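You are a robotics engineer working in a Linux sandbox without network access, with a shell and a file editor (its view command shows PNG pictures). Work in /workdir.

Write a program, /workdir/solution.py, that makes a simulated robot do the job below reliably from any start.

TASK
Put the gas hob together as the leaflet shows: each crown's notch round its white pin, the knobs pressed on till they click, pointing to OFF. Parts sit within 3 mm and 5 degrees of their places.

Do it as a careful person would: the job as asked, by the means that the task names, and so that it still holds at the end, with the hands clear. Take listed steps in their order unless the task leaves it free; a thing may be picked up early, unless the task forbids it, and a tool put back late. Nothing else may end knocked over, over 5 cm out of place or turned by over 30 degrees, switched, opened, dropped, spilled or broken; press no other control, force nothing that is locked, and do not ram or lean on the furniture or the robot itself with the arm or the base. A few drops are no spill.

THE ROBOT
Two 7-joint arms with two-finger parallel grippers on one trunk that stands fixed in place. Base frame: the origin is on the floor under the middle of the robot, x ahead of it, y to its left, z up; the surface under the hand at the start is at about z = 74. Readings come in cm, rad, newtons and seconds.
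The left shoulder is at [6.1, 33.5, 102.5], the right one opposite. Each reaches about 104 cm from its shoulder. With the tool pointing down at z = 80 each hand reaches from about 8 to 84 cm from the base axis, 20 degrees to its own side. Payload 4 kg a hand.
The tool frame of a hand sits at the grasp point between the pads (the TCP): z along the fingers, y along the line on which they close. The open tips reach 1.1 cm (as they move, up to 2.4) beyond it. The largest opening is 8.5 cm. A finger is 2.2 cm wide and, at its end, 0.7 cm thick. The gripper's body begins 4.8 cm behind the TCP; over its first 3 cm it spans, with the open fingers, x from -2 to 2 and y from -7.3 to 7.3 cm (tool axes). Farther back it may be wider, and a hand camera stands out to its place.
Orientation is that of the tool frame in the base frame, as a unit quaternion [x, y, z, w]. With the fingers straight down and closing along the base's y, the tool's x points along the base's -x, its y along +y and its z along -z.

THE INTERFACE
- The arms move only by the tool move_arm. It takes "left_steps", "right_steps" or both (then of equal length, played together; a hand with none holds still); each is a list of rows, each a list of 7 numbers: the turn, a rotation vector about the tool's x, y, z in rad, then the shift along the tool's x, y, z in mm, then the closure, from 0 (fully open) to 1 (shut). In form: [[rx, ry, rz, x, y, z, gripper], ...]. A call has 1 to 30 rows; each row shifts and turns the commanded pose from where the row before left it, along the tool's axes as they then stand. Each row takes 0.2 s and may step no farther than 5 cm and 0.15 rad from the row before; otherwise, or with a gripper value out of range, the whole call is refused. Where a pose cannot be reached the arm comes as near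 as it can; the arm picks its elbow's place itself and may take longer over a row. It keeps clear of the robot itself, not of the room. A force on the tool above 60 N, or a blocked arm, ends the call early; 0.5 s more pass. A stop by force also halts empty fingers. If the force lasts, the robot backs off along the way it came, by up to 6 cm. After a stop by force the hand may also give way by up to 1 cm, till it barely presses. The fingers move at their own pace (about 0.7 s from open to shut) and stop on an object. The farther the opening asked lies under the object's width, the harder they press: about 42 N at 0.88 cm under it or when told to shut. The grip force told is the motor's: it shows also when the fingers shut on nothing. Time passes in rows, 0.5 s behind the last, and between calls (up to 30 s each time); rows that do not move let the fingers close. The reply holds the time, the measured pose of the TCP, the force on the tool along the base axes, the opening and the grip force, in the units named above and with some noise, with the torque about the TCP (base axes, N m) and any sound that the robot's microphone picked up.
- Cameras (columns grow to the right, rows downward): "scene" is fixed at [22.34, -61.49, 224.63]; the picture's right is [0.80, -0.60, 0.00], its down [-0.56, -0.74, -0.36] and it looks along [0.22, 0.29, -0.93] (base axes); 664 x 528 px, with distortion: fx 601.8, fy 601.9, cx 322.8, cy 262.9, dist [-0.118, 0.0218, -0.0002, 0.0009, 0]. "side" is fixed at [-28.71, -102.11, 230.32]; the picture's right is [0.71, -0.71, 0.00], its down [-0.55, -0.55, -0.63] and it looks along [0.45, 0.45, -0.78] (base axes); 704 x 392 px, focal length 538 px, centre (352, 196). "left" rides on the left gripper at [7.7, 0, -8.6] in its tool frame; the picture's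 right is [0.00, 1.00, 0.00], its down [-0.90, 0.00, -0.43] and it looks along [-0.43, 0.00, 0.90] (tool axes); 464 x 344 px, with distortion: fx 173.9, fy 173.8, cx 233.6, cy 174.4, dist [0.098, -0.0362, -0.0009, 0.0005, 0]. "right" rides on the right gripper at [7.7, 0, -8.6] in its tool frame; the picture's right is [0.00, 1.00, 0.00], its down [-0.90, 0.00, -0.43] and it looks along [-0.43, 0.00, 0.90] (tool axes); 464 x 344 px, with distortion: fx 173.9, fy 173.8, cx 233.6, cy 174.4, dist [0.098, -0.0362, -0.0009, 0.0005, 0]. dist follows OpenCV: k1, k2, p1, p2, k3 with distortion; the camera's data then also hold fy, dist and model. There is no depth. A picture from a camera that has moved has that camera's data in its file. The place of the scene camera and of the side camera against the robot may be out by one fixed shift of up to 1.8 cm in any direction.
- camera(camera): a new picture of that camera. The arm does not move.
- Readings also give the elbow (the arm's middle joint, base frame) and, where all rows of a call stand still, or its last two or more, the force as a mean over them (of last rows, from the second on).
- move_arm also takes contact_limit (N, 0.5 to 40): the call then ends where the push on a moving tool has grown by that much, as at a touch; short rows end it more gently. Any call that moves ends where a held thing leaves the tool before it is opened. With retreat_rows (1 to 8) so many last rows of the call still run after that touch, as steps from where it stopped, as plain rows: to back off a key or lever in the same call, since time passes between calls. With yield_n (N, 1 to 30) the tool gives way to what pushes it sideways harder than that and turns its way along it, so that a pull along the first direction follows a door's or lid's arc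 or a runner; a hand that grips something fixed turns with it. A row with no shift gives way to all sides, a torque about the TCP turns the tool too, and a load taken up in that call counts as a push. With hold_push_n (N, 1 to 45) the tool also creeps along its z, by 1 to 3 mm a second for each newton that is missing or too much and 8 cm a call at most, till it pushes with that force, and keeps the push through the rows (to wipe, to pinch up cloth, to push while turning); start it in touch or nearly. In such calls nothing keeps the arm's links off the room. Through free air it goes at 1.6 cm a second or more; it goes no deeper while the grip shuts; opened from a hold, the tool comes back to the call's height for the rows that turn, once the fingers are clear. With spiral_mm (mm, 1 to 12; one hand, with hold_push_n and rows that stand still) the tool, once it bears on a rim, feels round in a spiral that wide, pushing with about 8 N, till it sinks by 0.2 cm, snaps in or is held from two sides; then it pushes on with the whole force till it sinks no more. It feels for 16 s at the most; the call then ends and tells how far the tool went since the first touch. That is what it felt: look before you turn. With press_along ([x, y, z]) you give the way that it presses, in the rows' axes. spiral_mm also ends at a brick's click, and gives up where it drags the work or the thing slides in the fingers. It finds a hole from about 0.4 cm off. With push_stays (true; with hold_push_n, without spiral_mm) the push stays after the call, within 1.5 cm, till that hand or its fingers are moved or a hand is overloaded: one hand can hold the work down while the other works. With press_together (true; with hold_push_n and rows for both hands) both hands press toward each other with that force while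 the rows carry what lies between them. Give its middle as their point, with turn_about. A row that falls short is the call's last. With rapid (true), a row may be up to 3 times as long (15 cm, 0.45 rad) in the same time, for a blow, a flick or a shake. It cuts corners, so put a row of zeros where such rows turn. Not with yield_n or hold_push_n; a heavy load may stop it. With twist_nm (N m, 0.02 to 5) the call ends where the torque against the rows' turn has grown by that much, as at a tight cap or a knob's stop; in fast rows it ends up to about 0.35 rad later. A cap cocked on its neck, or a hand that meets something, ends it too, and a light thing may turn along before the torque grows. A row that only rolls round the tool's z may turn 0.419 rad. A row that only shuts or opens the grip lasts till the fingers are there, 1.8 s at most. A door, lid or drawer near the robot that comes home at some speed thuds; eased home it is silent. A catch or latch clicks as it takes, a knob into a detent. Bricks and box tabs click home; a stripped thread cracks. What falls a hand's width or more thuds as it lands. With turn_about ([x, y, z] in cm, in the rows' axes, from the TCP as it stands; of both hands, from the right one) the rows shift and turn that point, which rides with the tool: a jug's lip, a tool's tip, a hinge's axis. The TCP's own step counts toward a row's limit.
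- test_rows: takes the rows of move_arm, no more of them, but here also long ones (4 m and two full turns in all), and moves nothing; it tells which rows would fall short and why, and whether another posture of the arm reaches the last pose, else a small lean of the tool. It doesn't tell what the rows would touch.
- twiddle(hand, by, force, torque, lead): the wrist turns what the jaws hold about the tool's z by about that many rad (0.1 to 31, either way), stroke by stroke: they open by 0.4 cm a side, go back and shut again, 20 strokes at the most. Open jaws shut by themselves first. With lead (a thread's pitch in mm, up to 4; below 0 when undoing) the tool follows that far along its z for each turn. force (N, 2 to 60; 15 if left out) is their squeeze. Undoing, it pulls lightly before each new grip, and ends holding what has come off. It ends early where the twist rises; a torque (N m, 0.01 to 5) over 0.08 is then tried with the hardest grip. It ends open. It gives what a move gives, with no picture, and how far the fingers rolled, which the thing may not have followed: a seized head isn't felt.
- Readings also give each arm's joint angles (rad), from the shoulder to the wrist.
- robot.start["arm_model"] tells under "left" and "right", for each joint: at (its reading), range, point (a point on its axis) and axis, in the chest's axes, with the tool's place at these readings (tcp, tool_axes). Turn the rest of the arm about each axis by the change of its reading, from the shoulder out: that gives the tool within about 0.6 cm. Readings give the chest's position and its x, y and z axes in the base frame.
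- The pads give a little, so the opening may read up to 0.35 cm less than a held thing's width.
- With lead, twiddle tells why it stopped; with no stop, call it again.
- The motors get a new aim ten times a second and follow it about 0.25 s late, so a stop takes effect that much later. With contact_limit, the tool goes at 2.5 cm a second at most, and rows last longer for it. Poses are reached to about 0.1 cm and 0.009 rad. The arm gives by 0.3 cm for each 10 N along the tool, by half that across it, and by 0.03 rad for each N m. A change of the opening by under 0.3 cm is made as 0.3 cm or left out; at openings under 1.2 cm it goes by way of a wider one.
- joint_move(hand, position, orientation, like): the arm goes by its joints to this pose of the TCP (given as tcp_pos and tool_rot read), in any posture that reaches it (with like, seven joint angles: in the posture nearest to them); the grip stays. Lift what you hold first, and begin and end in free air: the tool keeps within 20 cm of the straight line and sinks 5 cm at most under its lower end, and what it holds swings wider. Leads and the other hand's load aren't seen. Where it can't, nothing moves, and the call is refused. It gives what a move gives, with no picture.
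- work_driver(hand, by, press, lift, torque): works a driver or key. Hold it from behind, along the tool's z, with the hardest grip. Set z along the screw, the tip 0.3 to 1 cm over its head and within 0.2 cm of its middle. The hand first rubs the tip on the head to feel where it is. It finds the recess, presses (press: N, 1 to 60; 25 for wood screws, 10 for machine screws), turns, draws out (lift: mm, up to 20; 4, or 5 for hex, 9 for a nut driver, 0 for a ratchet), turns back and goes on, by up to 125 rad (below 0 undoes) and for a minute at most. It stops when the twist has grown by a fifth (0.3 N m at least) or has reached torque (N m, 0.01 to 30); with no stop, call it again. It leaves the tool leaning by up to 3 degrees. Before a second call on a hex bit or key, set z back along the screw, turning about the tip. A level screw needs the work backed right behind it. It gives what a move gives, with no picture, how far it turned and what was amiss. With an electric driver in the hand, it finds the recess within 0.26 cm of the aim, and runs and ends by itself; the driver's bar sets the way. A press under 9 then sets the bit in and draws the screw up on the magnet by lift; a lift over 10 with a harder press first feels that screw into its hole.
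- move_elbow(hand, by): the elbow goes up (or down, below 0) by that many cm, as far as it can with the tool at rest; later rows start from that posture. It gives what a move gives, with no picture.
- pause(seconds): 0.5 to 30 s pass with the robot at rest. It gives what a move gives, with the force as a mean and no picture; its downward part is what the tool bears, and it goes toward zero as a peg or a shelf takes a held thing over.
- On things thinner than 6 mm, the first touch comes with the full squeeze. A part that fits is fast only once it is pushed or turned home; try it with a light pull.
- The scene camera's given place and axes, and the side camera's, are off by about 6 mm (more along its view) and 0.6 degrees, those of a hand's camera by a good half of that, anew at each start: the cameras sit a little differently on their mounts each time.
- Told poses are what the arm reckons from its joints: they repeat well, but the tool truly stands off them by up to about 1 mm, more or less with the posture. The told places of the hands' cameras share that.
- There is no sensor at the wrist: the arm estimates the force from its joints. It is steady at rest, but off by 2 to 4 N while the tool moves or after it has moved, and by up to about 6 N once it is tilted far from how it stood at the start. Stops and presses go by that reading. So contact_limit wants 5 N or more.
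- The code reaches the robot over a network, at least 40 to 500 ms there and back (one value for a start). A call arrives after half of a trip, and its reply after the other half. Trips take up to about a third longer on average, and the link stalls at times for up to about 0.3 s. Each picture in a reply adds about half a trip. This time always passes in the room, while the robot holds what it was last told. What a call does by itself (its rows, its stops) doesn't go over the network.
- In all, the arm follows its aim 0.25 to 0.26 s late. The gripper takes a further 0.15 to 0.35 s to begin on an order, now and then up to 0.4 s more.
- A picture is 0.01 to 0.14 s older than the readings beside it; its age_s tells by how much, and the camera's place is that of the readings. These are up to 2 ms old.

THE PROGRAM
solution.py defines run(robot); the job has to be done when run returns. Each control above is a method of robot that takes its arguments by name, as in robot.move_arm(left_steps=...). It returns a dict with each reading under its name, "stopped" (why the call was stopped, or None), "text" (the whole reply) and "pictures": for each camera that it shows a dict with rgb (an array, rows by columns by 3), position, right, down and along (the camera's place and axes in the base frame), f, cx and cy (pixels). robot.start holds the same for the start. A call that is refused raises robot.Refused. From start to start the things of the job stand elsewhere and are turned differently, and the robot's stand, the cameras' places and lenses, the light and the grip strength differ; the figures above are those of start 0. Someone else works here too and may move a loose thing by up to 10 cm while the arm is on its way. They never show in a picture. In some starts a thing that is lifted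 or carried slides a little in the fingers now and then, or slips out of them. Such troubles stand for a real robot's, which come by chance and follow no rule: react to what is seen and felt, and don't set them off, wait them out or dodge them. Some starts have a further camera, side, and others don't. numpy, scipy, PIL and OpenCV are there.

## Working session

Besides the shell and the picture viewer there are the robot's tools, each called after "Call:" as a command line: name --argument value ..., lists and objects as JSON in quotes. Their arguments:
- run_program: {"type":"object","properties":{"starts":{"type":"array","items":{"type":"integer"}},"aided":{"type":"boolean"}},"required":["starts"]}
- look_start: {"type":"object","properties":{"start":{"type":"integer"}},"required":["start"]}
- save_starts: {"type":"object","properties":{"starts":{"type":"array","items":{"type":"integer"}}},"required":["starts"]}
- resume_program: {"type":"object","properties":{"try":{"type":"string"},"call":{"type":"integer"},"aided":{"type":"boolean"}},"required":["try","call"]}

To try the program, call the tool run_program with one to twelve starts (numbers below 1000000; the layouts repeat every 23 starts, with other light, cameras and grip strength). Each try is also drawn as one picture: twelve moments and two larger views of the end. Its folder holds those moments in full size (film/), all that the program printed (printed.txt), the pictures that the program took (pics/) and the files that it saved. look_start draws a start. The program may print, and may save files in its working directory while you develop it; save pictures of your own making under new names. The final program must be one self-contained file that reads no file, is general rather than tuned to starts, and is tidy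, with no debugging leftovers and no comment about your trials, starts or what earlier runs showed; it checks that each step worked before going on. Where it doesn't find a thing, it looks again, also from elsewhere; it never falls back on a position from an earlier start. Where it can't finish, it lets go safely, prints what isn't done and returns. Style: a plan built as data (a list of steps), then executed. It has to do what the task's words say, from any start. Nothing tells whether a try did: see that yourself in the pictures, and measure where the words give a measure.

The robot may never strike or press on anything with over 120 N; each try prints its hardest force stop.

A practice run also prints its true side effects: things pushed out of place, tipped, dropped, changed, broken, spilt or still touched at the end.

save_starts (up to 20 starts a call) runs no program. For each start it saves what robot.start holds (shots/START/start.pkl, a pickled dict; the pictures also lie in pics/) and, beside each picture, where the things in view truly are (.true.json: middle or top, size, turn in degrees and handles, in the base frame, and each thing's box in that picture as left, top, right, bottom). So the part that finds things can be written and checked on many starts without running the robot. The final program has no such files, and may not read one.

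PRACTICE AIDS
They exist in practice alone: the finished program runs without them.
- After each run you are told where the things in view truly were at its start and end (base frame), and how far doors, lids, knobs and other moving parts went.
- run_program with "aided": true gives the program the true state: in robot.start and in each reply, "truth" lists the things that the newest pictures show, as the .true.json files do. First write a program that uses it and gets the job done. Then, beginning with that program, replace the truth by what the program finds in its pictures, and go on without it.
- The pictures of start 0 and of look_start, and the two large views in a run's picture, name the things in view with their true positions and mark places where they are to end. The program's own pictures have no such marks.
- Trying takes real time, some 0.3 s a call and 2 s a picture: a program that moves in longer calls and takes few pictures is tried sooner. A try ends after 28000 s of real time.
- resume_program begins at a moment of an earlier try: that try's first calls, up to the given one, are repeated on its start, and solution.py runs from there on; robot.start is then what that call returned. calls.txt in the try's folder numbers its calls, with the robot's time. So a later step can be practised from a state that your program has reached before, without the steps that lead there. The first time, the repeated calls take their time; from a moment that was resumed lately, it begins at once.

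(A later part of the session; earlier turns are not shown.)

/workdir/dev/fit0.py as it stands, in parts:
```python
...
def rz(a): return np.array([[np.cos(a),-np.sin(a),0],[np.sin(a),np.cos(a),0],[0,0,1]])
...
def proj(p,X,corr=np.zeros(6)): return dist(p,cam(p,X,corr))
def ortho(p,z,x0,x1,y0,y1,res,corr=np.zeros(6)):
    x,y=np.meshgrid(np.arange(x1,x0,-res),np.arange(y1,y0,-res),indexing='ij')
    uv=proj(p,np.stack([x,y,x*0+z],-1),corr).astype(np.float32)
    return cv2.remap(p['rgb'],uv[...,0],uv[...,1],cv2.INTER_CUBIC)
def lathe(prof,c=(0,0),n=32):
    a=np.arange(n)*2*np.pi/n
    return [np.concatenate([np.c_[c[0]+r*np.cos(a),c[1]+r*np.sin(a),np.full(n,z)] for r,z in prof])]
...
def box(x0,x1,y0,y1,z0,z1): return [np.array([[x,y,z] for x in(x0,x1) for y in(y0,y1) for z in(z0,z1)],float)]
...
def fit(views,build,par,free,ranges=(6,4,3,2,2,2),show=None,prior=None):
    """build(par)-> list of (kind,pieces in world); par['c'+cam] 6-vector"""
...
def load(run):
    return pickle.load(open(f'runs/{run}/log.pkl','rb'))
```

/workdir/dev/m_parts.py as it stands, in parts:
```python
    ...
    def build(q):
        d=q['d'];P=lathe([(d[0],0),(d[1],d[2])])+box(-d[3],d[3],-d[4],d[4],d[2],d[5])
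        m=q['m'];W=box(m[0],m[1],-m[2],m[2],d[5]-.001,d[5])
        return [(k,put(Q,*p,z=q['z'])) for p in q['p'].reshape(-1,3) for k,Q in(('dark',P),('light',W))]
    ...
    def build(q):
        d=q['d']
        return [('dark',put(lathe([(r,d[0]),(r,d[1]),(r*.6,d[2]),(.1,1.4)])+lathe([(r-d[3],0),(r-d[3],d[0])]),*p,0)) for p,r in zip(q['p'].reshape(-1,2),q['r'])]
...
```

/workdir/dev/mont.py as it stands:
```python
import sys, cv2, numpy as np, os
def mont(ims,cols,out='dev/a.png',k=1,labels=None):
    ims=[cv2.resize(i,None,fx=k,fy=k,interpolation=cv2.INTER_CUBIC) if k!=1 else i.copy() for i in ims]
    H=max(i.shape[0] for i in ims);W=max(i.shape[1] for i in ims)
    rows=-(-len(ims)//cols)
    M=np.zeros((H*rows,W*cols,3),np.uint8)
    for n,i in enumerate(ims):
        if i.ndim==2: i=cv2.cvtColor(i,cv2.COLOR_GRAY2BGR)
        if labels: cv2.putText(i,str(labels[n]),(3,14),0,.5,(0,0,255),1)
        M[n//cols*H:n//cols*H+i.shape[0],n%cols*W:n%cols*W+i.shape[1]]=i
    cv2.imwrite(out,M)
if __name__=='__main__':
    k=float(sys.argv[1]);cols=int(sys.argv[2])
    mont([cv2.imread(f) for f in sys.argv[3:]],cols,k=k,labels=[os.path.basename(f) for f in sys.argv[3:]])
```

View /workdir/dev/a.png

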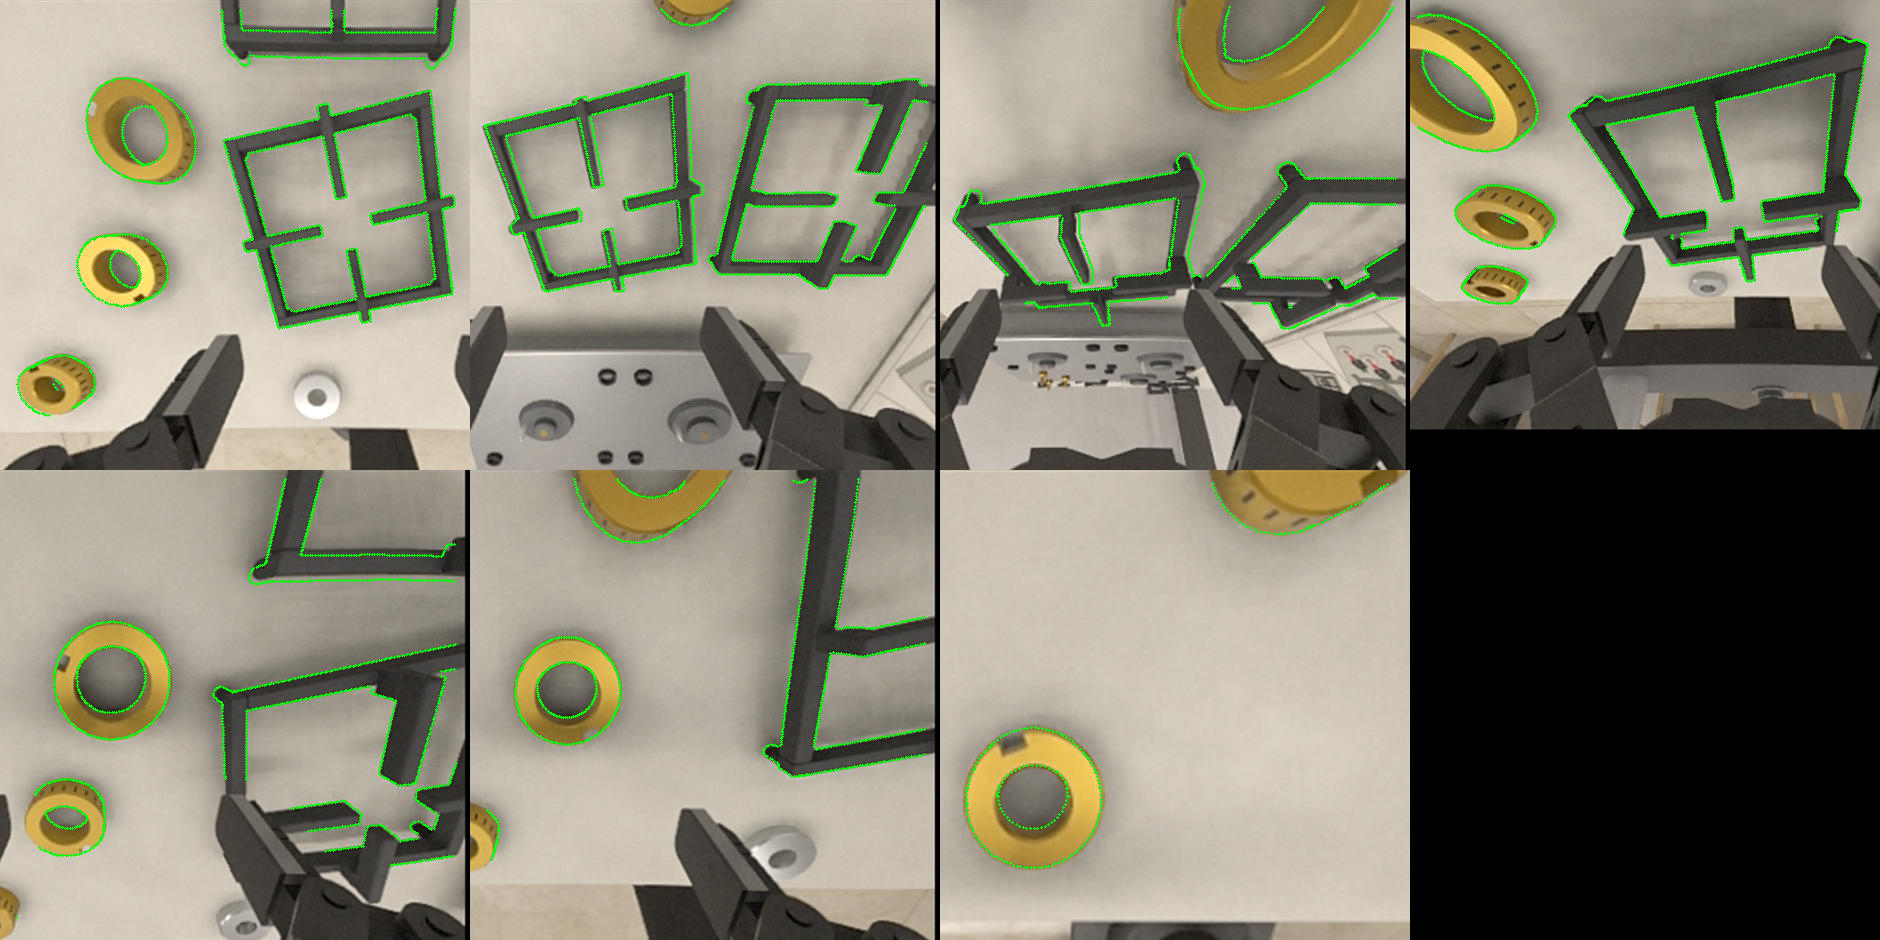

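```bash
cd /workdir; cat > dev/grip.py <<'E'
from fit0 import *
L=load('006_start0');hp=pickle.load(open('dev/hob.pkl','rb'))
def slab(x,pts): return np.array([[i*x,y,z] for i in(-1,1) for y,z in pts])
def gripper(w):
    h=w/2;t=np.sqrt(5.75**2-(h-.55)**2)-3.3
    side=[slab(1.1,[(h,t),(h+.7,t),(h+.7,t-3.8),(h,t-3.8)]),
      slab(.7,[(h+.7,t-.3),(h+1.4,t-1.8),(h+1.4,t-3.8),(h+.7,t-3.8)]),
      slab(1.35,[(h,t-3.8),(h+1.5,t-3.8),(h+3.1,t-5.3),(h+3.1,t-6.3),(h,t-5.7)]),
      slab(1.95,[(h+.2,t-4.6),(h+1.3,t-4.6),(h+1.4,t-5.4),(2,-8.8),(.6,-8.4)]),
      slab(1.35,[(h+2,t-5.3),(h+3.1,t-5.3),(7,-9.5),(5,-10)])]
    return side+[p*[1,-1,1] for p in side]+[slab(3.2,[(-2.2,-7),(2.2,-7),(4,-8),(-4,-8)])]
ims=[]
for i in (20,21,22,23,24,25):
    n,c,r,p,_=L[i];R=Rot.from_quat(r[c+'_tool_rot']).as_matrix();T=np.array(r[c+'_tcp_pos'])
    im=cv2.resize((255*(p['rgb'][:,:,::-1]/255.)**.55).astype(np.uint8),None,fx=2,fy=2,interpolation=cv2.INTER_CUBIC)
    for q in gripper(r[c+'_opening']):
        u=(proj(p,q@R.T+T,hp['right'])+.5)*2-.5
        cv2.polylines(im,[cv2.convexHull(np.round(u).astype(np.int32))],True,(0,255,0),1)
    ims.append(im[300:])
mont(ims,2)
E
python3 dev/grip.py; cp dev/a.png dev/b.png; python3 - <<'E'
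import cv2,pickle,sys
sys.path.insert(0,'dev')
from mont import mont
L=pickle.load(open('runs/006_start0/log.pkl','rb'))
mont([L[0][3]['rgb'][30:260,340:560,::-1],L[1][3]['rgb'][30:260,310:530,::-1]],2,k=4)
E
```

```text
(no output)
```

View /workdir/dev/b.png

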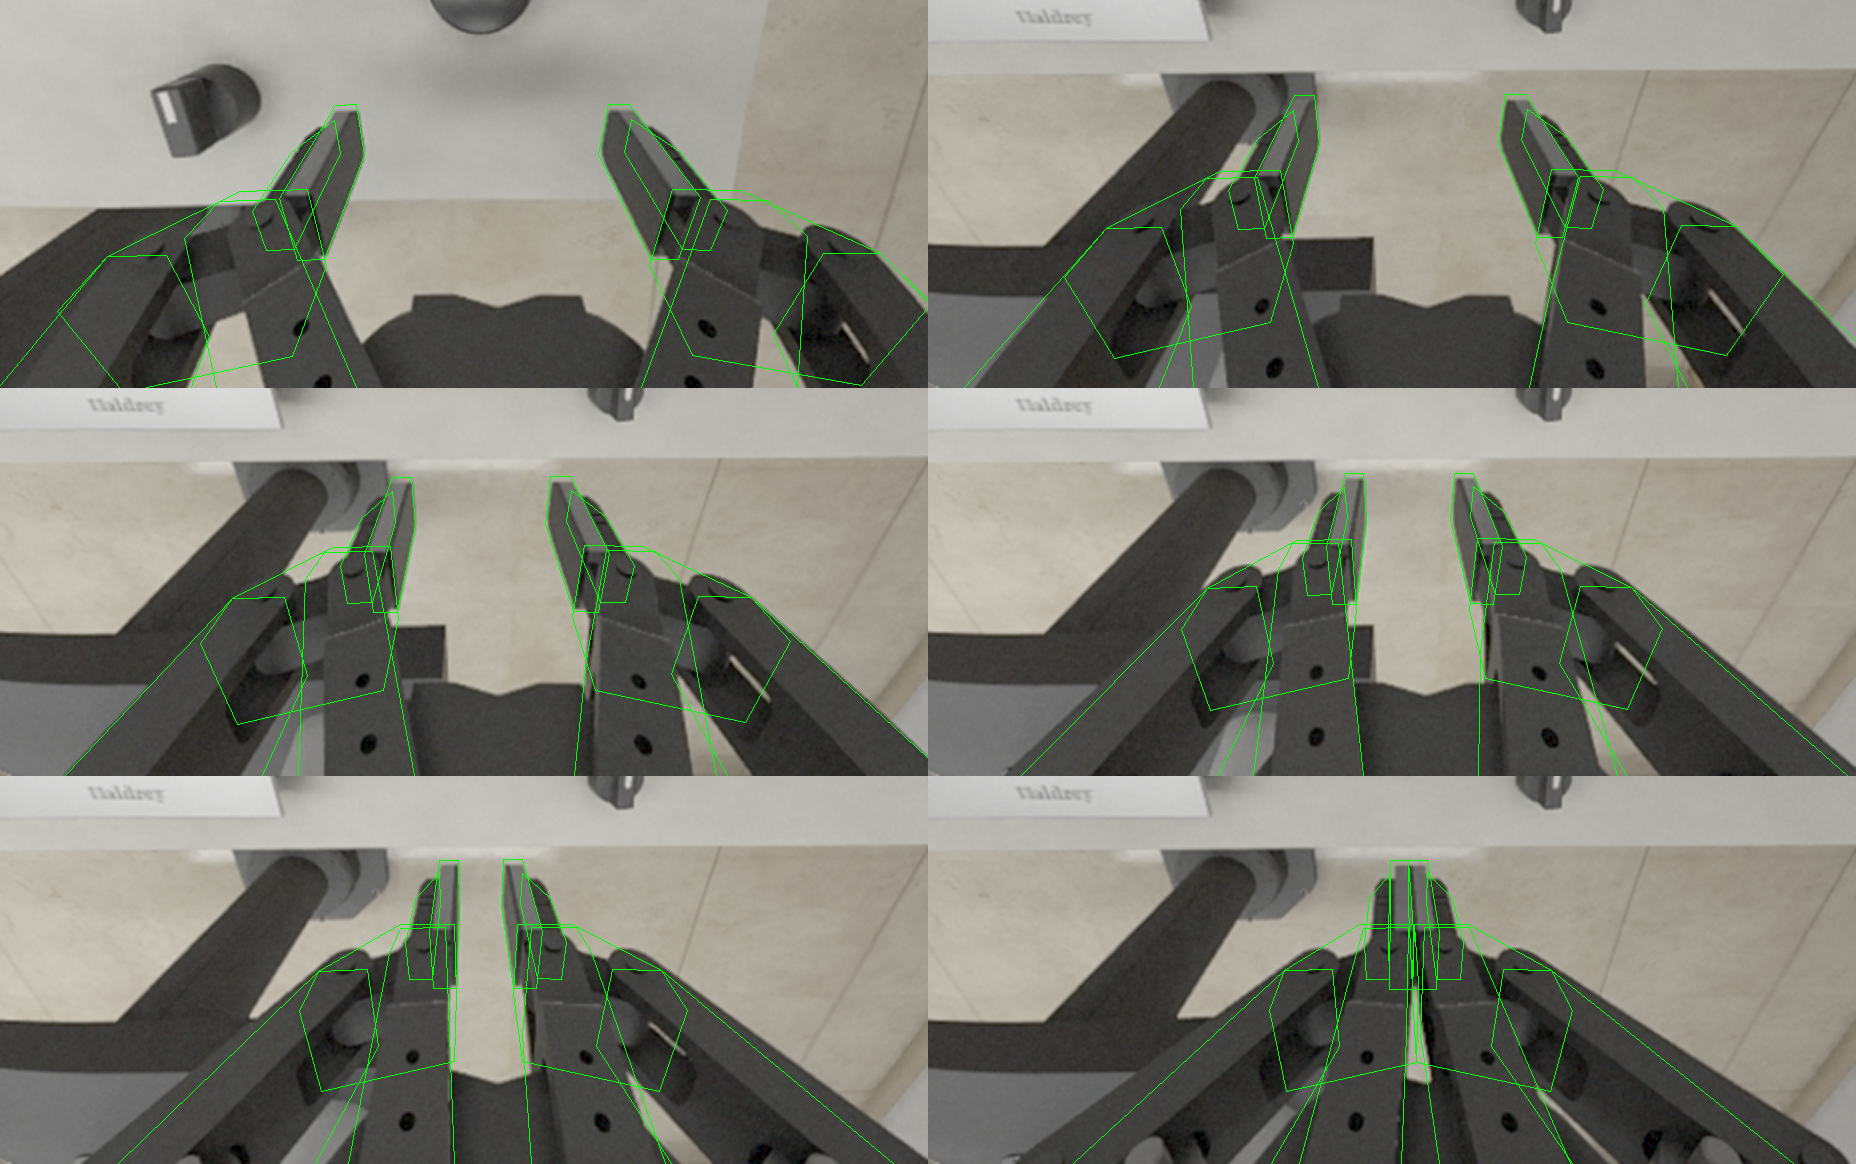

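View /workdir/dev/a.png

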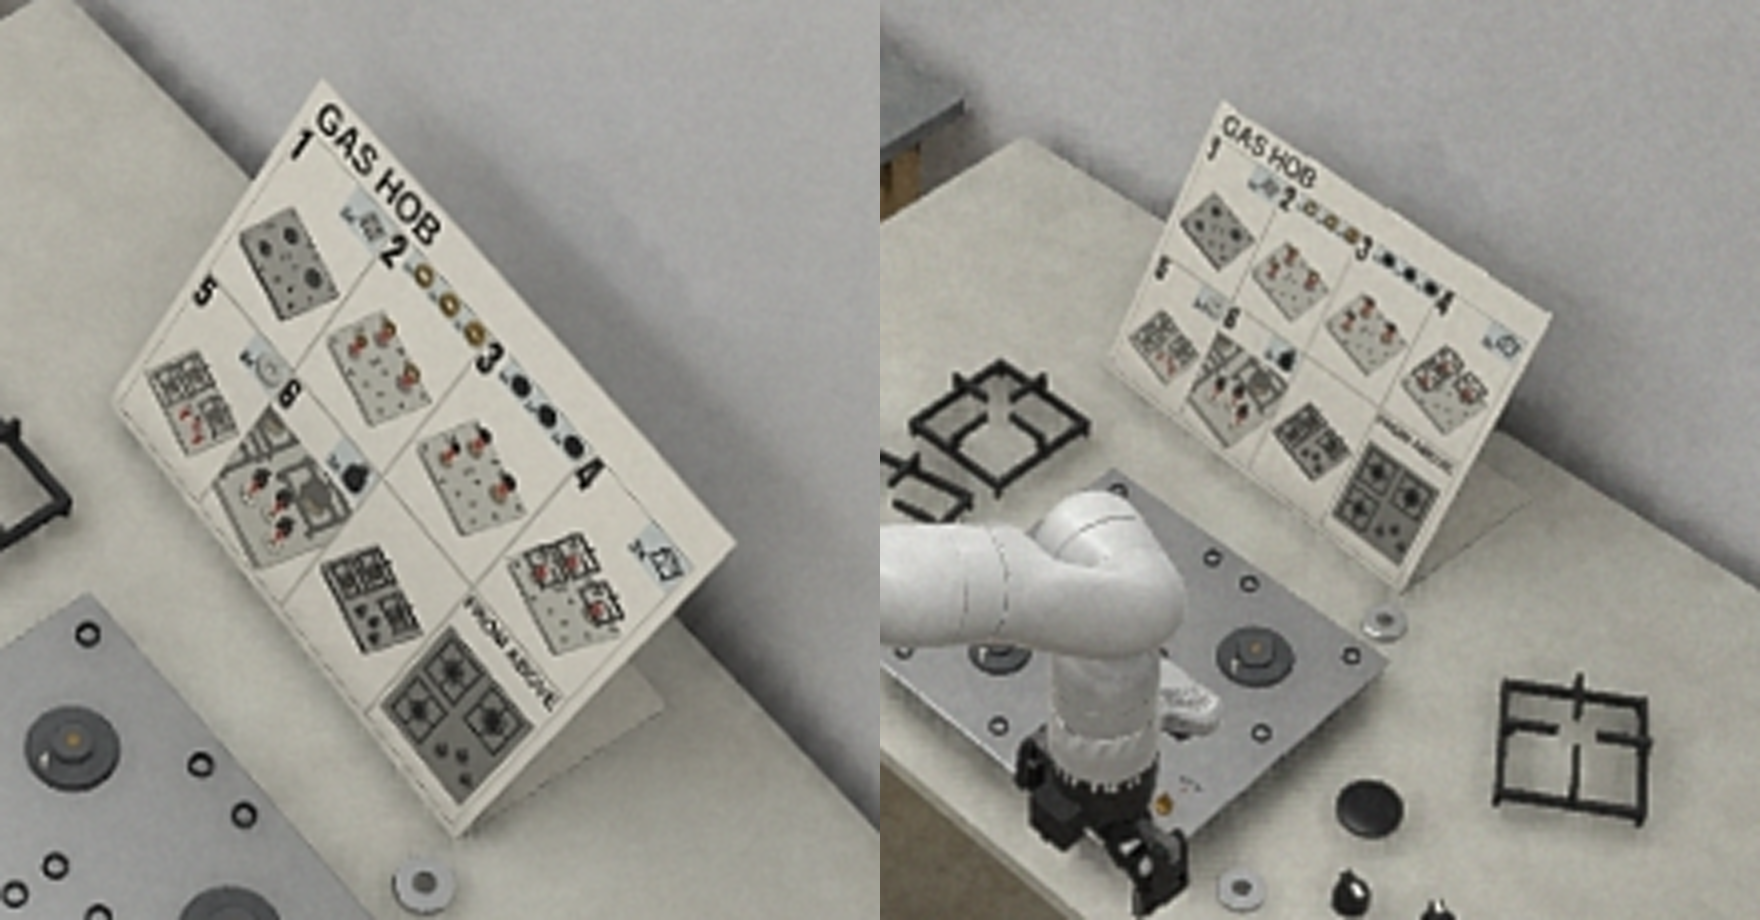

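```bash
cd /workdir; cat > dev/leaf.py <<'E'
from fit0 import *
import fit0, m_hob
L=load('006_start0');hp=pickle.load(open('dev/hob.pkl','rb'))
fit0.GM=np.zeros((900,900),np.uint8)
def put(P,x,y,yaw,z=74): return [v@rz(yaw).T+[x,y,z] for v in P]
P=[]
for k in range(4):
    Q=box(5.8,6.6,-6.6,6.6,1.35,2.4)+lathe([(.38,0),(.38,1.4)],(6.2,6.2),8)+box(5.5,6.55,-.32,.32,2.4,4.6)+box(1.65,6.2,-.32,.32,3.6,4.6)
    P+=[v@rz(k*np.pi/2).T for v in Q]
G=m_hob.build(hp)+[('dark',put(P,x,y,np.radians(a))) for x,y,a in((62.6,10.8,12),(79.3,11.3,0),(86.6,-54.4,124))]
par=dict(scene=np.zeros(6),side=np.zeros(6))
V=[(L[i][1],L[i][3]) for i in (0,1)]
par=fit(V,lambda q:G,par,['scene','side'],(9,7,5,3,2,2))
A=np.array([(323,78),(737,543),(457,838),(112,400),(665,708)])/4-.375+[340,30]
B=np.array([(344,100),(673,315),(526,593),(225,368),(650,497)])/4-.375+[310,30]
C=[]
for a,b in zip(A,B):
    s=least_squares(lambda X:np.r_[proj(V[0][1],X,par['scene'])-a,proj(V[1][1],X,par['side'])-b],[90,-20,80]);print(s.x,s.fun);C.append(s.x)
TL,TR,BR,BL,_=C
print('w',np.linalg.norm(TL-TR),np.linalg.norm(BL-BR),'h',np.linalg.norm(TL-BL),np.linalg.norm(TR-BR))
u,v=np.meshgrid(np.linspace(0,1,800),np.linspace(0,1,600))
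X=(TL*(1-u[...,None])+TR*u[...,None])*(1-v[...,None])+(BL*(1-u[...,None])+BR*u[...,None])*v[...,None]
uv=proj(V[0][1],X,par['scene']).astype(np.float32)
im=cv2.remap(V[0][1]['rgb'],uv[...,0],uv[...,1],cv2.INTER_CUBIC)[:,:,::-1].copy()
for k in range(11):
    cv2.putText(im,str(k/10),(k*80-8,10),0,.4,(0,0,255));cv2.putText(im,str(k/10),(0,k*60+3),0,.4,(0,0,255))
o=ortho(V[0][1],74,30,125,-100,60,.16,par['scene'])[:,:,::-1].copy()
for k in range(0,160,10):
    cv2.putText(o,str(60-k),(int(k/.16)-8,10),0,.4,(0,0,255));cv2.putText(o,str(125-k),(0,int(k/.16)+3),0,.4,(0,0,255))
mont([im,o],2)
E
python3 dev/leaf.py
```

```text
n 2452 mad 0.17459929105512148
  scene [ 0.003 -0.002 -0.009  1.331  0.464 -0.641]
  side [0.004 0.002 0.003 1.153 1.47  0.389]
[108.409   9.127 101.23 ] [ 0.2    0.052 -0.307 -0.033]
[106.128 -32.366 100.731] [ 0.078  0.011 -0.116  0.008]
[ 91.567 -31.41   74.28 ] [ 0.5    0.098 -0.708 -0.003]
[94.577 11.013 73.654] [-0.068 -0.02   0.099  0.015]
[109.601 -32.737  75.152] [-0.039 -0.006  0.055 -0.003]
w 41.55857583040074 42.534262793152266 h 30.90846814462862 30.20898572162583
```

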